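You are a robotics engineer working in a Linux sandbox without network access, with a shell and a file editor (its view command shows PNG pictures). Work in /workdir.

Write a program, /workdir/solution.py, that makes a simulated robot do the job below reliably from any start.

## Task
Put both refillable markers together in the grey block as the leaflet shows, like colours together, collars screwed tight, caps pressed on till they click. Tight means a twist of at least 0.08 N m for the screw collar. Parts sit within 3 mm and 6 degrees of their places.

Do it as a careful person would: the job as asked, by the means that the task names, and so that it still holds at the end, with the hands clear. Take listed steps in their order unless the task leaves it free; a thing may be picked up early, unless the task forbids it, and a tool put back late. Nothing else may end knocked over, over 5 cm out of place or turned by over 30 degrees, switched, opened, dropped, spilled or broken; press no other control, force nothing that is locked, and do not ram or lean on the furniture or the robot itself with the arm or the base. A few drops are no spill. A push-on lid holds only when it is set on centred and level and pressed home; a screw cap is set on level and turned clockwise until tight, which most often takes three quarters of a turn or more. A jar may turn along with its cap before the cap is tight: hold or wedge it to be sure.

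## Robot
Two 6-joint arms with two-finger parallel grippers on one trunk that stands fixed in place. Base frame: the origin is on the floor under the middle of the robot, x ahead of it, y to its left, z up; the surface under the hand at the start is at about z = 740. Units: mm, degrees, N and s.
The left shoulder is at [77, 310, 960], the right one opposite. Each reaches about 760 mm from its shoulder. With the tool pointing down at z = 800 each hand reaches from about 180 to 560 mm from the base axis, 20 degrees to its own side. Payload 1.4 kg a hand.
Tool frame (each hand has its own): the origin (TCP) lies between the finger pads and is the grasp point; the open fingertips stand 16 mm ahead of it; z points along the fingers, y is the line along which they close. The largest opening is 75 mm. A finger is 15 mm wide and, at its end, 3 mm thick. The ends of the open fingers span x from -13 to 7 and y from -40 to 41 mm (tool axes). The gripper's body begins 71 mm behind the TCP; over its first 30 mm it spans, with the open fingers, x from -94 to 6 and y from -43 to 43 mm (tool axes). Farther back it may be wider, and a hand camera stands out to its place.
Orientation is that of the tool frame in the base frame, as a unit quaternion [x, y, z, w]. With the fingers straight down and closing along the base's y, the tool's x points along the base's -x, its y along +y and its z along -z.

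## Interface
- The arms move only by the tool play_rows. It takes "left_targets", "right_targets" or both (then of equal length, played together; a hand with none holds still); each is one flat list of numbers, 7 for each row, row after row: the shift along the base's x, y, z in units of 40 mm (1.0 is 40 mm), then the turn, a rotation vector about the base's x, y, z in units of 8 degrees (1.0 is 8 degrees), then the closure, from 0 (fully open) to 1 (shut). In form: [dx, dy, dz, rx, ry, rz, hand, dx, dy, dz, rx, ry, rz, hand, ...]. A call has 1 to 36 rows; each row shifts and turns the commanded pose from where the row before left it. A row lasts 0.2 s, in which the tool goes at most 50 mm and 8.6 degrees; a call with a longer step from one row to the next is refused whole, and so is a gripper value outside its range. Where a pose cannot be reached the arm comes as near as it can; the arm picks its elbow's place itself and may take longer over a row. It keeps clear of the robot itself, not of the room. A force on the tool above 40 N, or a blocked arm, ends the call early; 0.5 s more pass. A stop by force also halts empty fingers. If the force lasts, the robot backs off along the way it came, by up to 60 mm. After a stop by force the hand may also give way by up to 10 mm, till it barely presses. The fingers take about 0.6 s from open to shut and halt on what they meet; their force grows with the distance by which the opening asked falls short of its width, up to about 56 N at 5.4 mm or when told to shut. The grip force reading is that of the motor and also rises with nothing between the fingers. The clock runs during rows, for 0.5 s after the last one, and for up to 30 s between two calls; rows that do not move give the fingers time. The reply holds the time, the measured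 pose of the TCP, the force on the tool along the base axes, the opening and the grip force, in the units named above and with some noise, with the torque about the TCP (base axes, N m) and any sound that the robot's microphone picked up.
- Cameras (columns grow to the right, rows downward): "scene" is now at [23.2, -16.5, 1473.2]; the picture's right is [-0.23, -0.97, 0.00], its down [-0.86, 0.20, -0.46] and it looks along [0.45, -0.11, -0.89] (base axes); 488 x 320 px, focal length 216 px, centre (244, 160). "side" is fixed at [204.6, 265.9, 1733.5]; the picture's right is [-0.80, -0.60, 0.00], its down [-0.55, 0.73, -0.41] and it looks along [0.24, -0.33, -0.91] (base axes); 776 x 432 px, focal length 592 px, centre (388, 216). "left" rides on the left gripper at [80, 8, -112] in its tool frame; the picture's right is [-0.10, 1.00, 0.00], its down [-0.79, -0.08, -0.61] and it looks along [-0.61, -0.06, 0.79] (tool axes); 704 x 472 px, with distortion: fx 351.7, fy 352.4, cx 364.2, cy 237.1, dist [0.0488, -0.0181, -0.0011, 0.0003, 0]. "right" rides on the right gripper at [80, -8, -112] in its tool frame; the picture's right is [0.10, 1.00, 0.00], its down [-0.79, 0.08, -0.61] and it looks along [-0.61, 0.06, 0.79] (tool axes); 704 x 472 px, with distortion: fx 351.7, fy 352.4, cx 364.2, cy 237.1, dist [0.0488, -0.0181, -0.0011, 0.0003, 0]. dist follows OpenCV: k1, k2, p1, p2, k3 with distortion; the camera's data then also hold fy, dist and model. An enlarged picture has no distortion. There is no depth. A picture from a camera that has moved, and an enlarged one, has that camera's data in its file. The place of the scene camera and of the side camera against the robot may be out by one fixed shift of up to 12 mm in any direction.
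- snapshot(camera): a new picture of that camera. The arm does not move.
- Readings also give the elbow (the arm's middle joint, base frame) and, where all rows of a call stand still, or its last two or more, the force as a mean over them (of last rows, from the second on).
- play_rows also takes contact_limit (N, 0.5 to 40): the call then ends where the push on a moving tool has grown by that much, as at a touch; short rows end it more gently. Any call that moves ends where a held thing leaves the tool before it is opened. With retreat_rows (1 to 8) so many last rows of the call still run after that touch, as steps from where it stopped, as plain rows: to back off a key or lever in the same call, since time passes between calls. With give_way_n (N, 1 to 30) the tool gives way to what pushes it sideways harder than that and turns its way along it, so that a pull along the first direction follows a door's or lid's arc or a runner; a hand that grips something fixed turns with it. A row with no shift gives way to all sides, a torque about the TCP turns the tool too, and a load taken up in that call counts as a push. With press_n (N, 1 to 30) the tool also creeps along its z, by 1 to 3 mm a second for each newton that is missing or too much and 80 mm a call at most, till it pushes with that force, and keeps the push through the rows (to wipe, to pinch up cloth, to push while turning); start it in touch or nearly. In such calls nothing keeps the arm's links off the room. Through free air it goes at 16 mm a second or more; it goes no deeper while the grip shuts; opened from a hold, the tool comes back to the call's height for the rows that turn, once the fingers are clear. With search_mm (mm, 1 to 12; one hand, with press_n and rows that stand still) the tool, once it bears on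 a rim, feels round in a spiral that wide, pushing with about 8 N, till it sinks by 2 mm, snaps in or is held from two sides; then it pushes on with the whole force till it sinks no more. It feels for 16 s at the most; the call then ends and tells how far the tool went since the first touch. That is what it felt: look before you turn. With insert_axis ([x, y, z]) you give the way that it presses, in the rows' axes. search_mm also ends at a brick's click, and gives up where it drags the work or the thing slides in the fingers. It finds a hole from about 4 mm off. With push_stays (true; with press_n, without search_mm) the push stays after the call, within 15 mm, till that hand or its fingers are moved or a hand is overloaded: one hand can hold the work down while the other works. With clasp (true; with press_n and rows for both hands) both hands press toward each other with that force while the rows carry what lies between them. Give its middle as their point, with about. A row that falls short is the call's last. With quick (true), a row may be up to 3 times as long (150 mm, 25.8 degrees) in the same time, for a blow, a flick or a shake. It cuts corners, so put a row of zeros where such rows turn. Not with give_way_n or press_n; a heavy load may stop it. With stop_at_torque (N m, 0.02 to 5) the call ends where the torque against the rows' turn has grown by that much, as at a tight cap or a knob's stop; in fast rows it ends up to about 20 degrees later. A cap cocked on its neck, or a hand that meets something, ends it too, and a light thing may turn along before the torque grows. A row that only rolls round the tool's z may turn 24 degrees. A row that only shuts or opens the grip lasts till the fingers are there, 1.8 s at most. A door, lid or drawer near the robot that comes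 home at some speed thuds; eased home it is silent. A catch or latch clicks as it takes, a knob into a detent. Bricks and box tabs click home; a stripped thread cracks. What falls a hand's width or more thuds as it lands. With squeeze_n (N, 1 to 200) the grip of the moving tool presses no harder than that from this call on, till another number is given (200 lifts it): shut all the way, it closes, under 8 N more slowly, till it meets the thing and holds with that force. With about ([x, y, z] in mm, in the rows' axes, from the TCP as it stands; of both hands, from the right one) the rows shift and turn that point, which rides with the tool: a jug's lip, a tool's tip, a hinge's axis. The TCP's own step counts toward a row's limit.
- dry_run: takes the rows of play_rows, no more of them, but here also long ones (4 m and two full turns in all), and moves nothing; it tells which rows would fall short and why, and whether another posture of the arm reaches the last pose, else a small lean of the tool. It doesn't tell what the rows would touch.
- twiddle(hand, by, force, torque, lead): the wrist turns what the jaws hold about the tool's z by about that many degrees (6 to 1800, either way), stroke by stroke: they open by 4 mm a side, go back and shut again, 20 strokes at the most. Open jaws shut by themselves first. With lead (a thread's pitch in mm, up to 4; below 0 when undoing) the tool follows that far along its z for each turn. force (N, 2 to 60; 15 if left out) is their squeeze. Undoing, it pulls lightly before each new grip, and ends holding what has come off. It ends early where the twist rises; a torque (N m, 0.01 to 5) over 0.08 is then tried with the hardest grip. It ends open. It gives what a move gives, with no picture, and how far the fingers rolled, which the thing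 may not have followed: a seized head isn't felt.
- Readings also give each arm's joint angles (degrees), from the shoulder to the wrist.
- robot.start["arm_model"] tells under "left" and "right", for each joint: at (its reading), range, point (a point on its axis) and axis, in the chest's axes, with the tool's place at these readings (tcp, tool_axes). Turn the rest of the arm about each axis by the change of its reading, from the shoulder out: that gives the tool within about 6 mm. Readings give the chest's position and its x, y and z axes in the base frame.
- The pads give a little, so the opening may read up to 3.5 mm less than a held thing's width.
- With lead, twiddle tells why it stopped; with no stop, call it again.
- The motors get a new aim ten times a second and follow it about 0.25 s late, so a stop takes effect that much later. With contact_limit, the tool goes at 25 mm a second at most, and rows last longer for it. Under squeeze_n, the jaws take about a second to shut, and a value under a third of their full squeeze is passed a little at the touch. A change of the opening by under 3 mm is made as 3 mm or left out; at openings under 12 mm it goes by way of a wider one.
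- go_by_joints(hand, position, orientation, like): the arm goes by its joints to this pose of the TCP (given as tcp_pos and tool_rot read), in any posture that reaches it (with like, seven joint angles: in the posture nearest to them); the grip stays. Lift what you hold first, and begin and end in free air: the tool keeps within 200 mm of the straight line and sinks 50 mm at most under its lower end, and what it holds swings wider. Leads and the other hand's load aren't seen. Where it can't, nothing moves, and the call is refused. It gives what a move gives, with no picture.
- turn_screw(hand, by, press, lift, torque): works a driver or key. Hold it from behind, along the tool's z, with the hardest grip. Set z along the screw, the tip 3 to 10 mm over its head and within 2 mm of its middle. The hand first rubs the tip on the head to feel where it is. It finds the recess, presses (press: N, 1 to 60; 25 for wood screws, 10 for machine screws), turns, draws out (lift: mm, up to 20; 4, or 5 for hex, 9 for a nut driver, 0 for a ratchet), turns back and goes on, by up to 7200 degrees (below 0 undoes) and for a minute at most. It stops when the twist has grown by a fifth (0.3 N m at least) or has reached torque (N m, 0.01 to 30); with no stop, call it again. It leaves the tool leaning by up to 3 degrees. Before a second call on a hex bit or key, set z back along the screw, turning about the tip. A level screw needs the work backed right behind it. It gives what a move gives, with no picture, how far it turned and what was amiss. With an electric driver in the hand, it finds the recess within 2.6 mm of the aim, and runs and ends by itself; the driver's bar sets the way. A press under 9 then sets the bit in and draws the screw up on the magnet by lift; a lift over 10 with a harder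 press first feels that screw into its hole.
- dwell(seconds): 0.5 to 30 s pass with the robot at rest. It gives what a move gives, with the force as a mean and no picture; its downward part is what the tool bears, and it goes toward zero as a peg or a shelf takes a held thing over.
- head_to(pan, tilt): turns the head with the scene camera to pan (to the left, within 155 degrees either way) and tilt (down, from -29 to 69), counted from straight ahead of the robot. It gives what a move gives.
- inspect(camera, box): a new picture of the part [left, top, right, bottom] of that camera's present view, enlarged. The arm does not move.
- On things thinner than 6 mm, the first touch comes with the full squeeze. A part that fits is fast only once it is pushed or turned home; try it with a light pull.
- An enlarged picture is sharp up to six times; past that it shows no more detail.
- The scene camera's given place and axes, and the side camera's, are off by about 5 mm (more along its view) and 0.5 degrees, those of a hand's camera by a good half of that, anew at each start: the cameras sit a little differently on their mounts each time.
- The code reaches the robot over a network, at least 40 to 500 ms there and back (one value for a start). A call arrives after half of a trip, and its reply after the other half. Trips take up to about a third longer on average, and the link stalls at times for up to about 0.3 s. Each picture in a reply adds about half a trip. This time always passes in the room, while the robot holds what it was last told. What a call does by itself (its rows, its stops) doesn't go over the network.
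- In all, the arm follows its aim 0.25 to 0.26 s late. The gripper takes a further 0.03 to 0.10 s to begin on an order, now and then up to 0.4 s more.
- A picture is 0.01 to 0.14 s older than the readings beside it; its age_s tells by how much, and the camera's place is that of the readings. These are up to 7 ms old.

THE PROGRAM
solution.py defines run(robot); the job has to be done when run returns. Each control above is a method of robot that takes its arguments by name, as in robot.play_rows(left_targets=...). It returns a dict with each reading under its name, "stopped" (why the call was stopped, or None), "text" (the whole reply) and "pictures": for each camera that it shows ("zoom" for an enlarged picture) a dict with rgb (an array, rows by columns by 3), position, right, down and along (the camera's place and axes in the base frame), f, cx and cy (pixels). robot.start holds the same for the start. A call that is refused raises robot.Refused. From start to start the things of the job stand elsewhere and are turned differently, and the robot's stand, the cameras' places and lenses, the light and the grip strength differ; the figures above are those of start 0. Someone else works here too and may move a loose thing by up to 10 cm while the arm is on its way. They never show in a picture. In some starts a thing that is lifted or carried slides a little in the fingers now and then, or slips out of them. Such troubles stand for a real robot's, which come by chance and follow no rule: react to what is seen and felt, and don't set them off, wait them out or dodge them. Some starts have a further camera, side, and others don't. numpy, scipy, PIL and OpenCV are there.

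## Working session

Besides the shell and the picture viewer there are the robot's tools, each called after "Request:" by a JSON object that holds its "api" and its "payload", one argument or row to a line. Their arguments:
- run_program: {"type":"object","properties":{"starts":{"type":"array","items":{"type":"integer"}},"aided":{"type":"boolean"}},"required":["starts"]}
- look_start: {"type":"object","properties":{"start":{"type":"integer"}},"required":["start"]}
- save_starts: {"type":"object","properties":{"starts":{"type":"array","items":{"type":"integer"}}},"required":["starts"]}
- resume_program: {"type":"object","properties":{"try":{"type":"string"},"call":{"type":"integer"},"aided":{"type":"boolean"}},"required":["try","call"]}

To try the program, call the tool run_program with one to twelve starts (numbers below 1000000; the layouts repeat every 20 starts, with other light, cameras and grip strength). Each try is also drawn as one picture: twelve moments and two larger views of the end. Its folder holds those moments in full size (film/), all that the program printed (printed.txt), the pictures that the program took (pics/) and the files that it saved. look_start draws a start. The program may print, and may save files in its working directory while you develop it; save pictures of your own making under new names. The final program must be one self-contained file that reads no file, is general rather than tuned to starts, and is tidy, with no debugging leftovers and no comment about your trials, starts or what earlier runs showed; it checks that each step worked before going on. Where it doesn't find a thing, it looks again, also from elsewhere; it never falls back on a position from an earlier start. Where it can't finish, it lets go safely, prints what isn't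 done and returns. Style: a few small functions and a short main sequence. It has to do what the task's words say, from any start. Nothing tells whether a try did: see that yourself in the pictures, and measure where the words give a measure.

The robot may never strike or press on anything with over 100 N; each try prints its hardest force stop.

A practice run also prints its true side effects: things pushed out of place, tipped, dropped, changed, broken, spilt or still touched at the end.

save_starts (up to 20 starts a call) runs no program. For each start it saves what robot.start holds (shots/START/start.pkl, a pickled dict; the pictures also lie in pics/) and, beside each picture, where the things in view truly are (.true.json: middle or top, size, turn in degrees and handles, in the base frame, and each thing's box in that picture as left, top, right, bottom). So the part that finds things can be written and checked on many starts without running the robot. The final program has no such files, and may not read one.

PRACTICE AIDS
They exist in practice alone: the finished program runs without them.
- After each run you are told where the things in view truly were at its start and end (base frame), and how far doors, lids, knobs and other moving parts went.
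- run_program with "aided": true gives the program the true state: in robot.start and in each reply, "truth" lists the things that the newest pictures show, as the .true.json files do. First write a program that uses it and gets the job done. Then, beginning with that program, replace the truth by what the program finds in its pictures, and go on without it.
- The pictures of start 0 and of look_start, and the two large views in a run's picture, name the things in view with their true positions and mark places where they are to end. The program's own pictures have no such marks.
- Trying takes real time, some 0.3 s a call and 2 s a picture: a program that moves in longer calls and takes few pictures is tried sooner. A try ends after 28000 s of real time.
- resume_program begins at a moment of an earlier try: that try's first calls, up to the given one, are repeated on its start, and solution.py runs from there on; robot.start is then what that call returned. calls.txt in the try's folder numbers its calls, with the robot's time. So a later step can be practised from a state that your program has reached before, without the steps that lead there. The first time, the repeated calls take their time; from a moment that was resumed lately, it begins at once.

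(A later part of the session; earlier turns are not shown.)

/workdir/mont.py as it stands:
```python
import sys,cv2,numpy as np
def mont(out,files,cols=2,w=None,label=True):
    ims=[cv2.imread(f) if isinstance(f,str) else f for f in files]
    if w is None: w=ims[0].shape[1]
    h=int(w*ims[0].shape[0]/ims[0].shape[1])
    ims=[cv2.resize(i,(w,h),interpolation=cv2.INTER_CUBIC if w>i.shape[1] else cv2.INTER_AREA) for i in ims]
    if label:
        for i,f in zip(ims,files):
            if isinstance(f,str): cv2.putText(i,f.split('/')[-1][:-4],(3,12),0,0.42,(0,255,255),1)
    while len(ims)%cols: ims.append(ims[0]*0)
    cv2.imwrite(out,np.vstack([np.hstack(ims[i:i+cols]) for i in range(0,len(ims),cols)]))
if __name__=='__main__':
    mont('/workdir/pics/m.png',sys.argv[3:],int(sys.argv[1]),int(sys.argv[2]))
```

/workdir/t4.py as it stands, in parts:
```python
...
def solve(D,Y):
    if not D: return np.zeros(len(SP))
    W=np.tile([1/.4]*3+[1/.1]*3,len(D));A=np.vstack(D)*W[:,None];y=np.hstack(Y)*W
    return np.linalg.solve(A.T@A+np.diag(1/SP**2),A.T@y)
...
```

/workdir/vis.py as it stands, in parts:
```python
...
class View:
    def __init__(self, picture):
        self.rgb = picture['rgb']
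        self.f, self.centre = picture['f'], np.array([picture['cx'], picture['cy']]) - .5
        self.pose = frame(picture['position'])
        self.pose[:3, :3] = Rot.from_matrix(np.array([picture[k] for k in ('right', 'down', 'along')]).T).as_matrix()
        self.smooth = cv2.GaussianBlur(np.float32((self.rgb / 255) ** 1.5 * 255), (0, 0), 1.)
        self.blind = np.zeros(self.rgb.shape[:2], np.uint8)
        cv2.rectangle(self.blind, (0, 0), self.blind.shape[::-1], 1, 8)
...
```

View /workdir/pics/m.png

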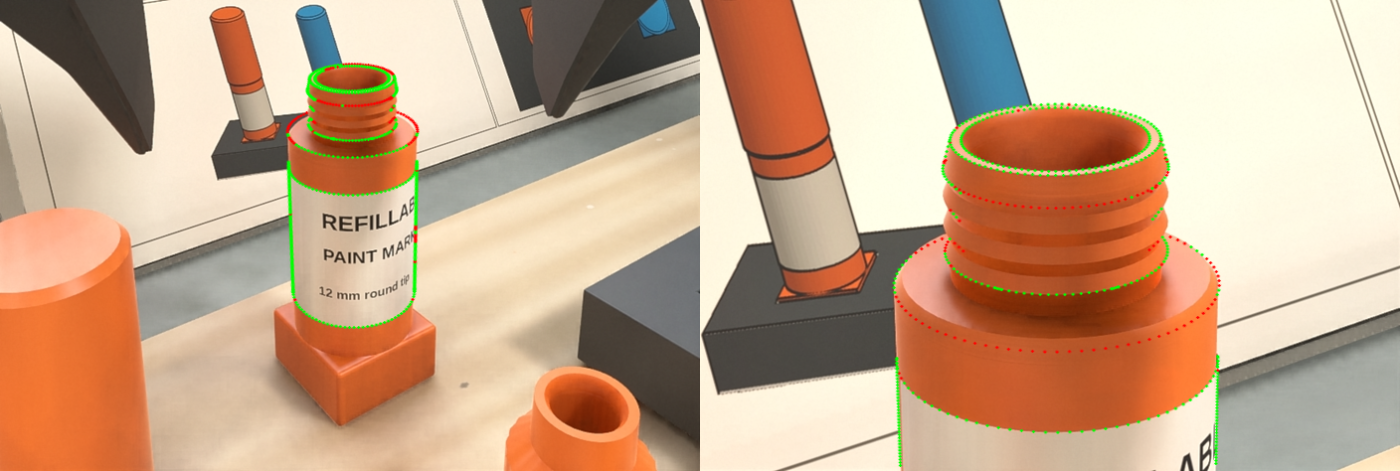

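```bash
cd /workdir; mkdir -p src; cat > src/a_shapes.py <<'E'
"""Put two refillable markers together in the filling block, in the leaflet's order.

Everything is found by laying the outlines of known shapes on the edges in the pictures.
The head camera finds board, block and parts. Each hand's camera then tells where that hand
truly is, how a part sits in its fingers, and how far the part is from its seat.
Units are mm, degrees and N. A pose is a 4 x 4 matrix; a part's origin is the middle of its foot.
"""
from collections import namedtuple
from itertools import product

import cv2
import numpy as np
from numpy.linalg import inv, norm, solve
from scipy.spatial import ConvexHull
from scipy.spatial.transform import Rotation


class Trouble(Exception):
    """A step did not work."""


# ---------------------------------------------------------------- poses

def frame(place=(0, 0, 0), turn=(0, 0, 0)):
    pose = np.eye(4)
    pose[:3, :3] = cv2.Rodrigues(np.radians(np.array(turn, float)))[0]
    pose[:3, 3] = place
    return pose


def apply(pose, points):
    return np.asarray(points, float) @ pose[:3, :3].T + pose[:3, 3]


def gap(start, end):
    """Shift and turn from one pose to another, along the base axes."""
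    turn = Rotation.from_matrix(end[:3, :3] @ start[:3, :3].T).as_rotvec(degrees=True)
    return np.r_[end[:3, 3] - start[:3, 3], turn]


def moved(pose, step):
    """The pose after a shift and a turn about its own origin, along the base axes."""
    return frame(pose[:3, 3] + step[:3], step[3:]) @ frame(-pose[:3, 3]) @ pose


def up(height):
    return frame((0, 0, height))


def spin(angle):
    return frame(turn=(0, 0, angle))


def yaw_of(pose):
    return np.degrees(np.arctan2(-pose[0, 1], pose[1, 1]))


def tilt_of(pose):
    return np.degrees(np.arccos(np.clip(pose[2, 2], -1, 1)))


def upright(pose, yaw=None):
    return frame(pose[:3, 3], (0, 0, yaw_of(pose) if yaw is None else yaw))


# ---------------------------------------------------------------- shapes

def line(a, b, step):
    """Points along an edge, with their tangents."""
    count = max(2, int(norm(b - a) / step))
    return a + (np.arange(count)[:, None] + .5) / count * (b - a), np.tile((b - a) / norm(b - a), (count, 1))


class Rim:
    """A level rectangle that shows as an edge and hides nothing."""

    def __init__(self, centre, half_x, half_y, step):
        corners = centre + np.array([(1, 1, 0), (1, -1, 0), (-1, -1, 0), (-1, 1, 0)]) * (half_x, half_y, 0.)
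        self.sides = [line(corners[i - 1], corners[i], step) for i in range(4)]

    def edges(self, eye):
        return self.sides

    def hides(self, points, eye, grow):
        return np.zeros(len(points), bool)


class Hull:
    """A convex solid, given by its corners."""

    def __init__(self, corners, step):
        self.hull, self.step = ConvexHull(list(corners)), step

    def edges(self, eye):
        hull = self.hull
        facing = hull.equations @ np.r_[eye, 1] > 0
        return [line(*hull.points[np.delete(hull.simplices[face], side)], self.step)
                for face, side in np.argwhere(facing[:, None] & ~facing[hull.neighbors])]

    def hides(self, points, eye, grow):
        normals, offsets = self.hull.equations[:, :3].T, self.hull.equations[:, 3]
        rate = (eye - points) @ normals + 1e-9
        crossing = (grow - offsets - points @ normals) / rate
        return np.where(rate < 0, crossing, 0).max(1, initial=0) < np.where(rate > 0, crossing, 1).min(1, initial=1)


class Lathe:
    """A solid of revolution: its profile and the circles that show on it, as (radius, height)."""

    def __init__(self, profile, circles=()):
        self.r, self.z = np.array([(0, profile[0][1]), *profile, (0, profile[-1][1])], float).T
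        self.circles = circles

    def edges(self, eye):
        def at(radius, angle, height):
            angle = angle + np.arctan2(eye[1], eye[0])
            return np.stack([radius * np.cos(angle), radius * np.sin(angle), height + 0 * angle], -1)

        r, z, dr, dz = self.r, self.z, np.diff(self.r), np.diff(self.z)
        around = np.linspace(0, 2 * np.pi, 72, endpoint=False)
        swing, level = np.hypot(*eye[:2]) * dz, r[:-1] * dz + dr * (eye[2] - z[:-1])
        facing = swing[:, None] * np.cos(around) > level[:, None]
        arcs = [(radius, around, height) for radius, height in self.circles]
        arcs += [(r[i], around[facing[i - 1] != facing[i]], z[i])
                 for i in range(1, len(dr)) if dr[i - 1] * dz[i] > dz[i - 1] * dr[i]]
        flanks = [line(at(r[i], angle, z[i]), at(r[i + 1], angle, z[i + 1]), 1.)
                  for i in np.flatnonzero(abs(level) < swing)
                  for angle in np.arccos(level[i] / swing[i]) * np.array([-1, 1])]
        return flanks + [(at(*arc), at(1, arc[1] + np.pi / 2, 0)) for arc in arcs]

    def hides(self, points, eye, grow):
        ray = eye - points + 1e-9
        nearest = -(points * ray)[:, :2].sum(1) / (ray[:, :2] ** 2).sum(1)
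        hidden = np.zeros(len(points), bool)
        for i in np.flatnonzero(np.diff(self.z) > .3):
            ends = np.sort(((self.z[i:i + 2] + (-grow, grow))[:, None] - points[:, 2]) / ray[:, 2], 0)
            along = np.clip(nearest, np.maximum(ends[0], 0), ends[1])
            x, y, z = (points + along[:, None] * ray).T
            hidden |= (along >= 0) & (along < 1) & (np.hypot(x, y) < np.interp(z, self.z[i:i + 2], self.r[i:i + 2]) + grow)
        return hidden


class Thing:
    """Some solids at a pose."""

    def __init__(self, name, solids, pose=None):
        self.name, self.solids, self.pose = name, solids, pose

    def hides(self, points, eye, grow):
        back = inv(self.pose)
        return np.any([solid.hides(apply(back, points), apply(back, eye), grow) for solid in self.solids], 0)

    def edges(self, eye, others=()):
        """Edge points that the eye sees, with their tangents."""
        local = apply(inv(self.pose), eye)
        points, tangents = map(np.vstack, zip(*[edge for solid in self.solids for edge in solid.edges(local)]))
        points, tangents = apply(self.pose, points), tangents @ self.pose[:3, :3].T
        seen = ~self.hides(points, eye, -.08)
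        for other in others:
            if other is not self:
                seen &= ~other.hides(points, eye, .7)
        return points[seen], tangents[seen]


def finger_solids(opening):
    """Both fingers in the tool frame, tips first. A section is (z, least x, inner y, outer y)."""
    tip = [(15.5, -3.3, 0, 3.3), (-1, -19, 0, 6.2), (-11, -29, .9, 8)]
    shank = [(-10, -28, .6, 8), (-33, -52, 2.5, 18), (-71, -90, 6, 38)]
    return [Hull([(x, side * (opening / 2 + y), z) for z, far, *faces in piece for x in (far, 7.6) for y in faces], .6)
            for piece in (tip, shank) for side in (1, -1)]


# ---------------------------------------------------------------- the kit

TABLE_Z = 740
BOARD_SIZE = np.array([230, 540, 10])
BOARD = [Rim((0, 0, 0), 115, 270, 8)]
POCKETS = {"orange": 45, "blue": -45}
POCKET_FLOOR, BLOCK_TOP = 8, 24
BLOCK = [Hull(product((-34.9, 34.9), (-84.9, 84.9), (2, BLOCK_TOP)), 3),
         *[Rim((0, y, BLOCK_TOP), 16.7, 16.7, 2) for y in POCKETS.values()]]

THREAD = [(radius, 72.5 + 3 * turn + rise) for turn in range(4) for radius, rise in ((10, -1.4), (11, 0))]
BARREL = [Hull(product((-15.7, 15.7), (-15.7, 15.7), (.3, 15.7)), 1.5),
          Lathe([(16, 16), (16, 69), (15, 70), (10, 70), *THREAD, (10.25, 84)], [(16.1, 24), (16.1, 61), (9.15, 84)])]
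BALL = [Lathe([(6 * np.sin(a), 6 - 6 * np.cos(a)) for a in np.linspace(.15, 3, 11)])]
BALL_CUP = [Lathe([(8, -4), (8, 1.8), (7.7, 2.15)], [(8, 1.8)])]
VALVE = [Lathe([(6.5, 0), (7.75, 1.2), (7.75, 18), (10.5, 18), (10.5, 20), (7, 20), (7, 29.8), (5.8, 31)], [(10.5, 20), (5.8, 31)])]
RING = [Lathe([(10.1, 0), (10.5, .4), (10.5, 9.6), (10.1, 10)])]
COLLAR = [Lathe([(13.75, 0), (13.75, 29), (9.25, 33), (9.25, 42)], [(9.25, 42), (7.35, 42)])]
NIB = [Lathe([(5, 0), (6, 1), (6, 25), (5.75, 27), (5.2, 29), (3.95, 31), (2.5, 32.3), (1, 33)])]
CAP = [Lathe([(16.75, 0), (16.75, 63), (15, 65)], [(15, 65)])]
E
cat > src/b_vision.py <<'E'


# ---------------------------------------------------------------- pictures

class View:
    """A picture without distortion, with the pose that its camera is believed to have."""

    def __init__(self, picture, pose=None):
        self.rgb, self.f = picture["rgb"], picture["f"]
        self.size = np.array(self.rgb.shape[1::-1])
        self.centre = np.array([picture["cx"], picture["cy"]]) - .5
        if "dist" in picture:
            lens = np.array([[self.f, 0, self.centre[0]], [0, picture["fy"], self.centre[1]], [0, 0, 1]])
            ideal = np.array([[self.f, 0, self.centre[0]], [0, self.f, self.centre[1]], [0, 0, 1]])
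            self.rgb = cv2.undistort(self.rgb, lens, np.array(picture["dist"]), None, ideal)
        self.light = cv2.GaussianBlur(np.float32(255 * (self.rgb / 255) ** 1.5), (0, 0), 1.)
        self.read = frame(picture["position"])
        axes = np.array([picture[axis] for axis in ("right", "down", "along")]).T
        self.read[:3, :3] = Rotation.from_matrix(axes).as_matrix()
        self.pose = self.read if pose is None else pose

    def project(self, points):
        local = apply(inv(self.pose), points)
        return self.centre + self.f * local[..., :2] / np.maximum(local[..., 2:], 1)

    def box(self, points):
        """The part of this view to enlarge so that it shows these points."""
        pixels = np.clip(self.project(points), 0, self.size)
        size = self.size * max(1 / 6, *np.ptp(pixels, axis=0) / self.size)
        corner = np.clip((pixels.min(0) + pixels.max(0) - size) / 2, 0, self.size - size)
        return [int(edge) for edge in (*corner, *(corner + size))]

    def outline(self, things, others=()):
        """The things' edge points in view, their pixels and the edges' normals there."""
        points, tangents = map(np.vstack, zip(*[thing.edges(self.pose[:3, 3], others) for thing in things]))
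        pixels = self.project(points)
        along = self.project(points + .01 * tangents) - pixels
        normals = along[:, ::-1] * (1, -1) / (norm(along, axis=1, keepdims=True) + 1e-12)
        inside = np.all((pixels > 5) & (pixels < self.size - 6), 1)
        return points[inside], pixels[inside], normals[inside]

    def contrast(self, pixels, normals, reach):
        """Edge strength along each normal, from -reach to reach pixels."""
        across = pixels[:, None] + np.arange(-reach - 1, reach + 2)[:, None] * normals[:, None]
        along = (normals[:, ::-1] * (1, -1))[:, None]
        colours = np.mean([sample(self.light, across + k * along) for k in (-1.5, 0, 1.5)], 0)
        return norm(colours[:, 2:] - colours[:, :-2], axis=2)

    def best_shift(self, pixels, normals, reach):
        """The shift in the picture that puts a whole outline on the strongest edges."""
        far, stride = int(1.5 * reach) + 1, 1 + reach // 40
        strength = self.contrast(pixels, normals, far)
        strength = cv2.blur(strength / (strength + 25), (2 * stride + 1, 1))
        shifts = np.mgrid[-reach:reach + 1:stride, -reach:reach + 1:stride].reshape(2, -1).T
        columns = np.rint(shifts @ normals.T).astype(int) + far
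        return shifts[strength[np.arange(len(pixels)), columns].mean(1).argmax()]

    def nearest_edges(self, pixels, normals, reach):
        """For each point: how far along its normal the best edge lies, and how clear it is (0 to 1)."""
        strength = self.contrast(pixels, normals, reach + 1)
        middle = strength[:, 1:-1]
        peak = (middle >= strength[:, :-2]) & (middle > strength[:, 2:])
        best = (peak * middle / (middle + 25) * np.exp(-.7 * np.linspace(-1, 1, 2 * reach + 1) ** 2)).argmax(1)
        rows = np.arange(len(pixels))
        a, b, c = (strength[rows, best + k] for k in range(3))
        fraction = np.clip(.5 * (a - c) / np.minimum(a - 2 * b + c, -1e-6), -.5, .5)
        return best - reach + fraction, peak[rows, best] * b ** 2 / (b ** 2 + 60)

    def colours(self, points):
        """The name of the colour that shows at each point."""
        pixels = np.clip(np.rint(self.project(points)), 0, self.size - 1).astype(int)
        r, g, b = cv2.blur(self.rgb, (5, 5))[pixels[:, 1], pixels[:, 0]].T + 5.
        tests = [(r > 1.35 * g) & (r > 1.7 * b), (b > 1.35 * r) & (b > r + 35), (g > 1.25 * r) & (g > 1.15 * b),
                 g < .55 * np.percentile(self.rgb[..., 1], 75)]
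        return np.select(tests, ["orange", "blue", "green", "dark"], "pale")


def sample(image, pixels):
    return cv2.remap(image, np.float32(pixels), None, cv2.INTER_LINEAR, borderMode=cv2.BORDER_REPLICATE)


def fit(view, things, others, pivot, spread, reach):
    """Find the rigid motion that lays the things' outlines on the picture's edges.

    spread is how far they may have shifted and turned in the pivot's axes, reach how many
    pixels to search. Returns the motion and the share of the outline that then lies on edges.
    """
    def motion(x):
        return pivot @ frame(x[:3], x[3:]) @ inv(pivot)

    x, stiffness = np.zeros(6), 1 / np.square(spread)
    others = [other for other in others if other not in things]
    for window in (None, 10, 7, 5, 3, 2, 2):
        trial = [Thing(thing.name, thing.solids, motion(x) @ thing.pose) for thing in things]
        points, pixels, normals = view.outline(trial, others + trial)
        if len(points) < 15:
            return np.eye(4), 0.
        if window:
            offsets, clarity = view.nearest_edges(pixels, normals, window)
        else:
            offsets, clarity = normals @ view.best_shift(pixels, normals, reach), 1.
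        points = apply(inv(motion(x)), points)
        slopes = np.stack([((view.project(apply(motion(x + d), points)) - pixels) * normals).sum(1) / .01
                           for d in .01 * np.eye(6)], 1)
        step = np.zeros(6)
        for scale in (1, .6, .4, .3, .3):
            weighted = slopes.T * clarity / (1 + ((offsets - slopes @ step) / (scale * (window or 1000))) ** 2) ** 2
            step = solve(weighted @ slopes + np.diag(stiffness), weighted @ offsets - stiffness * x)
        x += step
    return motion(x), np.mean((clarity > .3) & (abs(offsets - slopes @ step) < 1.2))


def search(view, thing, centre, span, step, yaws=(0,), colour=None, others=()):
    """Slide a thing over a level area; return the best score of its outline and the pose there."""
    dx, dy = (cv2.Sobel(view.light, cv2.CV_32F, *order) / 4 for order in ((1, 0), (0, 1)))
    field = np.dstack([(dx * dx - dy * dy).sum(2), (2 * dx * dy).sum(2)])
    field /= ((dx * dx + dy * dy).sum(2) + 300)[..., None]
    field[[0, -1]] = field[:, [0, -1]] = 0
    places = apply(centre, np.mgrid[-span[0]:span[0] + .1:step, -span[1]:span[1] + .1:step, 0:1].reshape(3, -1).T)
    if colour:
        name, height = colour
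        places = places[view.colours(places + (0, 0, height)) == name]
    for other in others:
        places = places[~other.hides(places + (0, 0, 8), view.pose[:3, 3], 1)]
    best = 0., centre
    for yaw in yaws:
        pose = centre @ spin(yaw)
        points, tangents = Thing(thing.name, thing.solids, pose).edges(view.pose[:3, 3])
        points, tangents = points[::1 + len(points) // 90], tangents[::1 + len(points) // 90]
        along = view.project(points + .01 * tangents) - view.project(points)
        angle = 2 * np.arctan2(along[:, 0], -along[:, 1])
        for first in range(0, len(places), 2000):
            shifts = places[first:first + 2000] - centre[:3, 3]
            found = sample(field, view.project(points + shifts[:, None]))
            scores = (found[..., 0] @ np.cos(angle) + found[..., 1] @ np.sin(angle)) / len(points)
            if scores.max() > best[0]:
                best = scores.max(), frame(shifts[scores.argmax()]) @ pose
    return best
E
cat src/a_shapes.py src/b_vision.py > core.py; cat > t9.py <<'E'
from core import *
import pickle,time
np.set_printoptions(suppress=True,precision=1,linewidth=200)
for s in range(0,20):
    v=View(pickle.load(open(f'shots/{s}/start.pkl','rb'))['pictures']['scene']);t=time.time()
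    b=Thing('board',BOARD);sc,b.pose=search(v,b,frame((480,0,750)),(200,240),8,np.arange(-90,90,2))
    print(s,'%.2f'%sc,b.pose[:3,3],round(yaw_of(b.pose)),'%.1fs'%(time.time()-t),end=' | ')
print()
for run in (3,8,10):
    L=pickle.load(open(f'runs/004_start{run}/log.pkl','rb'))
    v=View(L[1][3]['pictures']['zoom']);b=Thing('board',BOARD,frame((540,0,750)));k=Thing('block',BLOCK,b.pose)
    M,q=fit(v,[b,k],[],b.pose,[10,10,10,1,1,2],15);pose=inv(M)@v.pose;print(run,q,gap(b.pose,M@b.pose))
    for i,s,c in ((2,1,'orange'),(4,-1,'blue')):
        v=View(L[i][3]['pictures']['zoom'],pose);others=[k]
        for n,sol,col in (('barrel',BARREL,(c,75)),('cap',CAP,(c,32)),('collar',COLLAR,(c,15)),('valve',VALVE,('green',25)),('ring',RING,('dark',12)),('nib',NIB,('pale',24)),('ball',BALL+BALL_CUP,None)):
            t=Thing(n,sol);t0=time.time();sc,t.pose=search(v,t,frame((540,s*170,754 if n=='ball' else 750)),(130,170),1.5,colour=col,others=others)
            sc2,p2=search(v,t,frame((540,s*170,754 if n=='ball' else 750)),(130,170),1.5,colour=col,others=others+[Thing('',[Lathe([(20,0),(20,20)])],t.pose)])
            M,q=fit(v,[t],others,t.pose,[3,3,.01,.01,.01,.01],2);t.pose=M@t.pose;others.append(t)
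            print('  ',n,'%.2f (%.2f) q%.2f'%(sc,sc2,q),t.pose[:2,3],end='')
        print()
V=pickle.load(open('runs/005_start3/log.pkl','rb'));ims=[]
from mont import mont
for i,op in ((0,75),(1,30.5)):
    v=View(V[i][3]['pictures']['zoom']);rd=V[i][4];T=frame(rd['left_tcp_pos'],Rotation.from_quat(rd['left_tool_rot']).as_rotvec(degrees=True))
    f=Thing('f',finger_solids(op)[:2],T);M,q=fit(v,[f],[],T,[3,3,3,.1,.1,.3],40);f.pose=M@T;print(q,gap(np.eye(4),inv(T)@f.pose).round(2).tolist());f.solids=finger_solids(op)
    im=v.rgb[...,::-1].copy()
    for p in v.outline([f])[1]: cv2.circle(im,tuple((p*16).astype(int)),10,(0,0,255),-1,16,4)
    ims.append(im);mount=inv(f.pose)@v.pose
v=View(V[4][3]['pictures']['zoom'],mount);im=v.rgb[...,::-1].copy()
for p in v.outline([Thing('',finger_solids(75),np.eye(4))])[1]: cv2.circle(im,tuple((p*16).astype(int)),10,(0,0,255),-1,16,4)
mont('pics/m.png',ims+[im],3,660)
E
python3 t9.py
```

```text
0 0.68 [552.   0. 750.] 0 1.0s | 1 0.68 [536.   0. 750.] 0 0.9s | 2 0.76 [544.   0. 750.] 0 0.9s | 3 0.71 [552.   0. 750.] 0 0.9s | 4 0.63 [536.   8. 750.] 0 0.9s | 5 0.65 [536.  24. 750.] 0 0.9s | 6 0.74 [536.   0. 750.] 0 1.0s | 7 0.72 [552.   8. 750.] 0 1.0s | 8 0.71 [552.  -8. 750.] 0 1.0s | 9 0.80 [536.   0. 750.] 0 1.0s | 10 0.67 [544.   0. 750.] 0 1.0s | 11 0.76 [544.  -8. 750.] 0 1.0s | 12 0.80 [544.   8. 750.] 0 1.0s | 13 0.64 [544.   0. 750.] 0 1.0s | 14 0.73 [552.   8. 750.] 0 1.0s | 15 0.70 [560.  16. 750.] 0 1.0s | 16 0.80 [536.   0. 750.] 0 1.0s | 17 0.75 [544.  -8. 750.] 0 1.0s | 18 0.58 [544.   0. 750.] 0 0.9s | 19 0.79 [544.   0. 750.] 0 1.0s | 
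3 0.9775510204081632 [10.   3.3  8.6  0.3 -0.5  0.6]
   barrel 0.43 (0.39) q0.82 [610.5 135.2]   cap 0.76 (0.29) q0.99 [610.2 210.3]   collar 0.82 (0.24) q0.87 [537.2 135.2]   valve 0.66 (0.00) q0.68 [470.2 130.2]   ring 0.96 (0.20) q1.00 [535.2 205.3]   nib 0.51 (0.41) q0.73 [470.3 180.2]   ball 0.62 (0.40) q0.95 [470.2 230.3]
   barrel 0.38 (0.35) q0.89 [ 610.6 -135.2]   cap 0.65 (0.30) q0.96 [ 610.4 -210.2]   collar 0.81 (0.13) q0.96 [ 537.3 -135.1]   valve 0.63 (0.00) q0.73 [ 470.1 -130.2]   ring 0.94 (0.19) q1.00 [ 535.2 -205.2]   nib 0.42 (0.35) q0.70 [ 470.3 -180. ]   ball 0.65 (0.38) q0.88 [ 470.4 -230.4]
8 0.9775510204081632 [ 0.7 -4.1 11.6 -0.1 -0.3 -0.3]
   barrel 0.56 (0.34) q0.82 [610.7 135.2]   cap 0.88 (0.31) q1.00 [610.4 210.3]   collar 0.78 (0.20) q0.74 [537.2 135.1]   valve 0.68 (0.00) q0.76 [470.2 130.1]   ring 0.96 (0.45) q1.00 [535.2 205.2]   nib 0.48 (0.39) q0.78 [470.4 180.2]   ball 0.62 (0.41) q0.92 [470.3 230.2]
   barrel 0.53 (0.36) q0.86 [ 610.7 -135.3]   cap 0.80 (0.24) q0.98 [ 610.4 -210.3]   collar 0.81 (0.15) q0.98 [ 537.3 -135.3]   valve 0.62 (0.00) q0.72 [ 470.2 -130.2]   ring 0.93 (0.28) q1.00 [ 535.2 -205.4]   nib 0.49 (0.33) q0.69 [ 470.4 -180.3]   ball 0.72 (0.39) q0.94 [ 470.4 -230.5]
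10 0.9734693877551021 [ 3.8  1.4 -0.3  0.1  0.4 -0.3]
   barrel 0.52 (0.37) q0.88 [610.4 135.2]   cap 0.83 (0.25) q0.95 [610.3 210.2]   collar 0.82 (0.15) q0.98 [537.1 135.2]   valve 0.66 (0.00) q0.70 [469.9 130.1]   ring 0.95 (0.25) q1.00 [535.  205.1]   nib 0.55 (0.43) q0.77 [470.3 180.2]   ball 0.64 (0.40) q0.90 [470.  230.2]
   barrel 0.48 (0.34) q0.84 [ 610.5 -135.2]   cap 0.75 (0.27) q0.95 [ 610.4 -210.2]   collar 0.82 (0.14) q0.98 [ 537.2 -135.2]   valve 0.66 (0.00) q0.73 [ 470.  -130.1]   ring 0.94 (0.27) q1.00 [ 535.1 -205.3]   nib 0.61 (0.33) q0.74 [ 470.3 -180.1]   ball 0.62 (0.33) q0.84 [ 470.3 -230.5]
0.4529262086513995 [-0.03, -0.79, -4.07, 0.01, -0.02, 0.3]
0.6273062730627307 [0.2, -0.57, -5.05, -0.09, -0.01, -0.36]
```

View /workdir/pics/m.png

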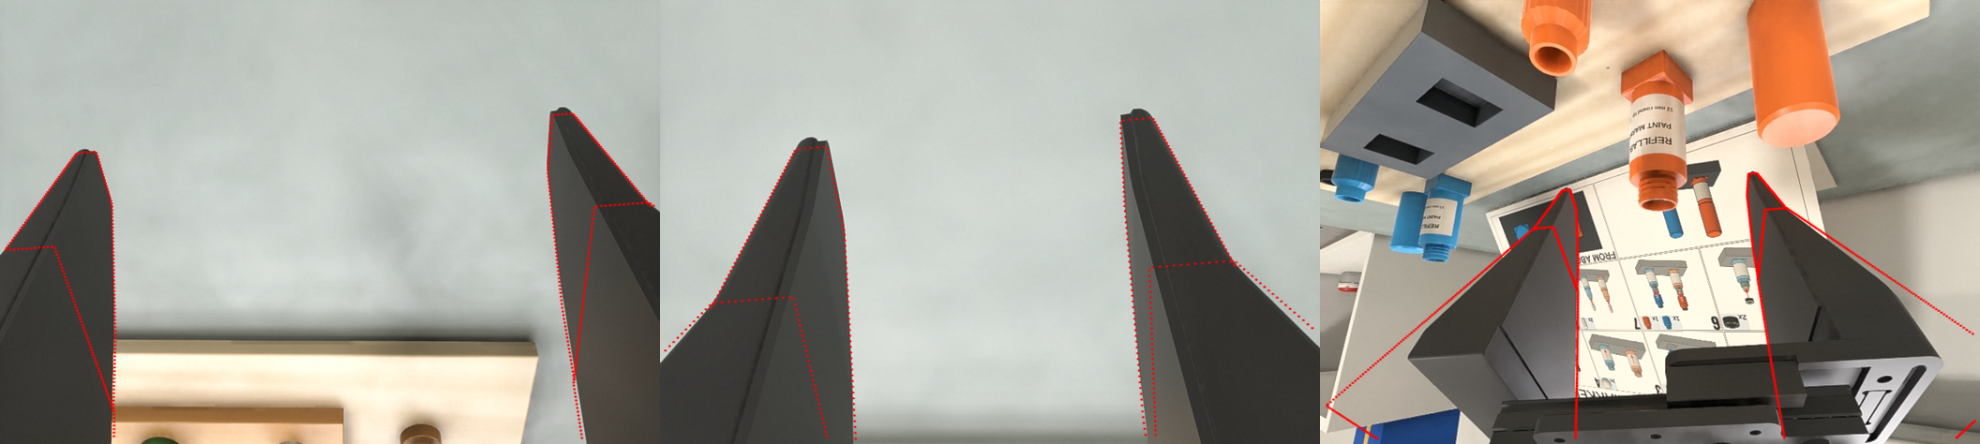

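```bash
cd /workdir && ls && cat src/a_shapes.py
```

```text
base.py
core.py
geo.py
kin.py
mont.py
pics
reg.pkl
runs
shape.py
shots
solution.py
src
start0
t1.py
t1.txt
t2.py
t3.py
t4.py
t5.py
t6.py
t7.py
t8.py
t9.py
views.pkl
views5.pkl
vis.py
"""Put two refillable markers together in the filling block, in the leaflet's order.

Everything is found by laying the outlines of known shapes on the edges in the pictures.
The head camera finds board, block and parts. Each hand's camera then tells where that hand
truly is, how a part sits in its fingers, and how far the part is from its seat.
Units are mm, degrees and N. A pose is a 4 x 4 matrix; a part's origin is the middle of its foot.
"""
from collections import namedtuple
from itertools import product

import cv2
import numpy as np
from numpy.linalg import inv, norm, solve
from scipy.spatial import ConvexHull
from scipy.spatial.transform import Rotation


class Trouble(Exception):
    """A step did not work."""


# ---------------------------------------------------------------- poses

def frame(place=(0, 0, 0), turn=(0, 0, 0)):
    pose = np.eye(4)
    pose[:3, :3] = cv2.Rodrigues(np.radians(np.array(turn, float)))[0]
    pose[:3, 3] = place
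    return pose


def apply(pose, points):
    return np.asarray(points, float) @ pose[:3, :3].T + pose[:3, 3]


def gap(start, end):
    """Shift and turn from one pose to another, along the base axes."""
    turn = Rotation.from_matrix(end[:3, :3] @ start[:3, :3].T).as_rotvec(degrees=True)
    return np.r_[end[:3, 3] - start[:3, 3], turn]


def moved(pose, step):
    """The pose after a shift and a turn about its own origin, along the base axes."""
    return frame(pose[:3, 3] + step[:3], step[3:]) @ frame(-pose[:3, 3]) @ pose


def up(height):
    return frame((0, 0, height))


def spin(angle):
    return frame(turn=(0, 0, angle))


def yaw_of(pose):
    return np.degrees(np.arctan2(-pose[0, 1], pose[1, 1]))


def tilt_of(pose):
    return np.degrees(np.arccos(np.clip(pose[2, 2], -1, 1)))


def upright(pose, yaw=None):
    return frame(pose[:3, 3], (0, 0, yaw_of(pose) if yaw is None else yaw))


# ---------------------------------------------------------------- shapes

def line(a, b, step):
    """Points along an edge, with their tangents."""
    count = max(2, int(norm(b - a) / step))
    return a + (np.arange(count)[:, None] + .5) / count * (b - a), np.tile((b - a) / norm(b - a), (count, 1))


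class Rim:
    """A level rectangle that shows as an edge and hides nothing."""

    def __init__(self, centre, half_x, half_y, step):
        corners = centre + np.array([(1, 1, 0), (1, -1, 0), (-1, -1, 0), (-1, 1, 0)]) * (half_x, half_y, 0.)
        self.sides = [line(corners[i - 1], corners[i], step) for i in range(4)]

    def edges(self, eye):
        return self.sides

    def hides(self, points, eye, grow):
        return np.zeros(len(points), bool)


class Hull:
    """A convex solid, given by its corners."""

    def __init__(self, corners, step):
        self.hull, self.step = ConvexHull(list(corners)), step

    def edges(self, eye):
        hull = self.hull
        facing = hull.equations @ np.r_[eye, 1] > 0
        return [line(*hull.points[np.delete(hull.simplices[face], side)], self.step)
                for face, side in np.argwhere(facing[:, None] & ~facing[hull.neighbors])]

    def hides(self, points, eye, grow):
        normals, offsets = self.hull.equations[:, :3].T, self.hull.equations[:, 3]
        rate = (eye - points) @ normals + 1e-9
        crossing = (grow - offsets - points @ normals) / rate
        return np.where(rate < 0, crossing, 0).max(1, initial=0) < np.where(rate > 0, crossing, 1).min(1, initial=1)


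class Lathe:
    """A solid of revolution: its profile and the circles that show on it, as (radius, height)."""

    def __init__(self, profile, circles=()):
        self.r, self.z = np.array([(0, profile[0][1]), *profile, (0, profile[-1][1])], float).T
        self.circles = circles

    def edges(self, eye):
        def at(radius, angle, height):
            angle = angle + np.arctan2(eye[1], eye[0])
            return np.stack([radius * np.cos(angle), radius * np.sin(angle), height + 0 * angle], -1)

        r, z, dr, dz = self.r, self.z, np.diff(self.r), np.diff(self.z)
        around = np.linspace(0, 2 * np.pi, 72, endpoint=False)
        swing, level = np.hypot(*eye[:2]) * dz, r[:-1] * dz + dr * (eye[2] - z[:-1])
        facing = swing[:, None] * np.cos(around) > level[:, None]
        arcs = [(radius, around, height) for radius, height in self.circles]
        arcs += [(r[i], around[facing[i - 1] != facing[i]], z[i])
                 for i in range(1, len(dr)) if dr[i - 1] * dz[i] > dz[i - 1] * dr[i]]
        flanks = [line(at(r[i], angle, z[i]), at(r[i + 1], angle, z[i + 1]), 1.)
                  for i in np.flatnonzero(abs(level) < swing)
                  for angle in np.arccos(level[i] / swing[i]) * np.array([-1, 1])]
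        return flanks + [(at(*arc), at(1, arc[1] + np.pi / 2, 0)) for arc in arcs]

    def hides(self, points, eye, grow):
        ray = eye - points + 1e-9
        nearest = -(points * ray)[:, :2].sum(1) / (ray[:, :2] ** 2).sum(1)
        hidden = np.zeros(len(points), bool)
        for i in np.flatnonzero(np.diff(self.z) > .3):
            ends = np.sort(((self.z[i:i + 2] + (-grow, grow))[:, None] - points[:, 2]) / ray[:, 2], 0)
            along = np.clip(nearest, np.maximum(ends[0], 0), ends[1])
            x, y, z = (points + along[:, None] * ray).T
            hidden |= (along >= 0) & (along < 1) & (np.hypot(x, y) < np.interp(z, self.z[i:i + 2], self.r[i:i + 2]) + grow)
        return hidden


class Thing:
    """Some solids at a pose."""

    def __init__(self, name, solids, pose=None):
        self.name, self.solids, self.pose = name, solids, pose

    def hides(self, points, eye, grow):
        back = inv(self.pose)
        return np.any([solid.hides(apply(back, points), apply(back, eye), grow) for solid in self.solids], 0)

    def edges(self, eye, others=()):
        """Edge points that the eye sees, with their tangents."""
        local = apply(inv(self.pose), eye)
        points, tangents = map(np.vstack, zip(*[edge for solid in self.solids for edge in solid.edges(local)]))
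        points, tangents = apply(self.pose, points), tangents @ self.pose[:3, :3].T
        seen = ~self.hides(points, eye, -.08)
        for other in others:
            if other is not self:
                seen &= ~other.hides(points, eye, .7)
        return points[seen], tangents[seen]


def finger_solids(opening):
    """Both fingers in the tool frame, tips first. A section is (z, least x, inner y, outer y)."""
    tip = [(15.5, -3.3, 0, 3.3), (-1, -19, 0, 6.2), (-11, -29, .9, 8)]
    shank = [(-10, -28, .6, 8), (-33, -52, 2.5, 18), (-71, -90, 6, 38)]
    return [Hull([(x, side * (opening / 2 + y), z) for z, far, *faces in piece for x in (far, 7.6) for y in faces], .6)
            for piece in (tip, shank) for side in (1, -1)]


# ---------------------------------------------------------------- the kit

TABLE_Z = 740
BOARD_SIZE = np.array([230, 540, 10])
BOARD = [Rim((0, 0, 0), 115, 270, 8)]
POCKETS = {"orange": 45, "blue": -45}
POCKET_FLOOR, BLOCK_TOP = 8, 24
BLOCK = [Hull(product((-34.9, 34.9), (-84.9, 84.9), (2, BLOCK_TOP)), 3),
         *[Rim((0, y, BLOCK_TOP), 16.7, 16.7, 2) for y in POCKETS.values()]]

THREAD = [(radius, 72.5 + 3 * turn + rise) for turn in range(4) for radius, rise in ((10, -1.4), (11, 0))]
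BARREL = [Hull(product((-15.7, 15.7), (-15.7, 15.7), (.3, 15.7)), 1.5),
          Lathe([(16, 16), (16, 69), (15, 70), (10, 70), *THREAD, (10.25, 84)], [(16.1, 24), (16.1, 61), (9.15, 84)])]
BALL = [Lathe([(6 * np.sin(a), 6 - 6 * np.cos(a)) for a in np.linspace(.15, 3, 11)])]
BALL_CUP = [Lathe([(8, -4), (8, 1.8), (7.7, 2.15)], [(8, 1.8)])]
VALVE = [Lathe([(6.5, 0), (7.75, 1.2), (7.75, 18), (10.5, 18), (10.5, 20), (7, 20), (7, 29.8), (5.8, 31)], [(10.5, 20), (5.8, 31)])]
RING = [Lathe([(10.1, 0), (10.5, .4), (10.5, 9.6), (10.1, 10)])]
COLLAR = [Lathe([(13.75, 0), (13.75, 29), (9.25, 33), (9.25, 42)], [(9.25, 42), (7.35, 42)])]
NIB = [Lathe([(5, 0), (6, 1), (6, 25), (5.75, 27), (5.2, 29), (3.95, 31), (2.5, 32.3), (1, 33)])]
CAP = [Lathe([(16.75, 0), (16.75, 63), (15, 65)], [(15, 65)])]
```

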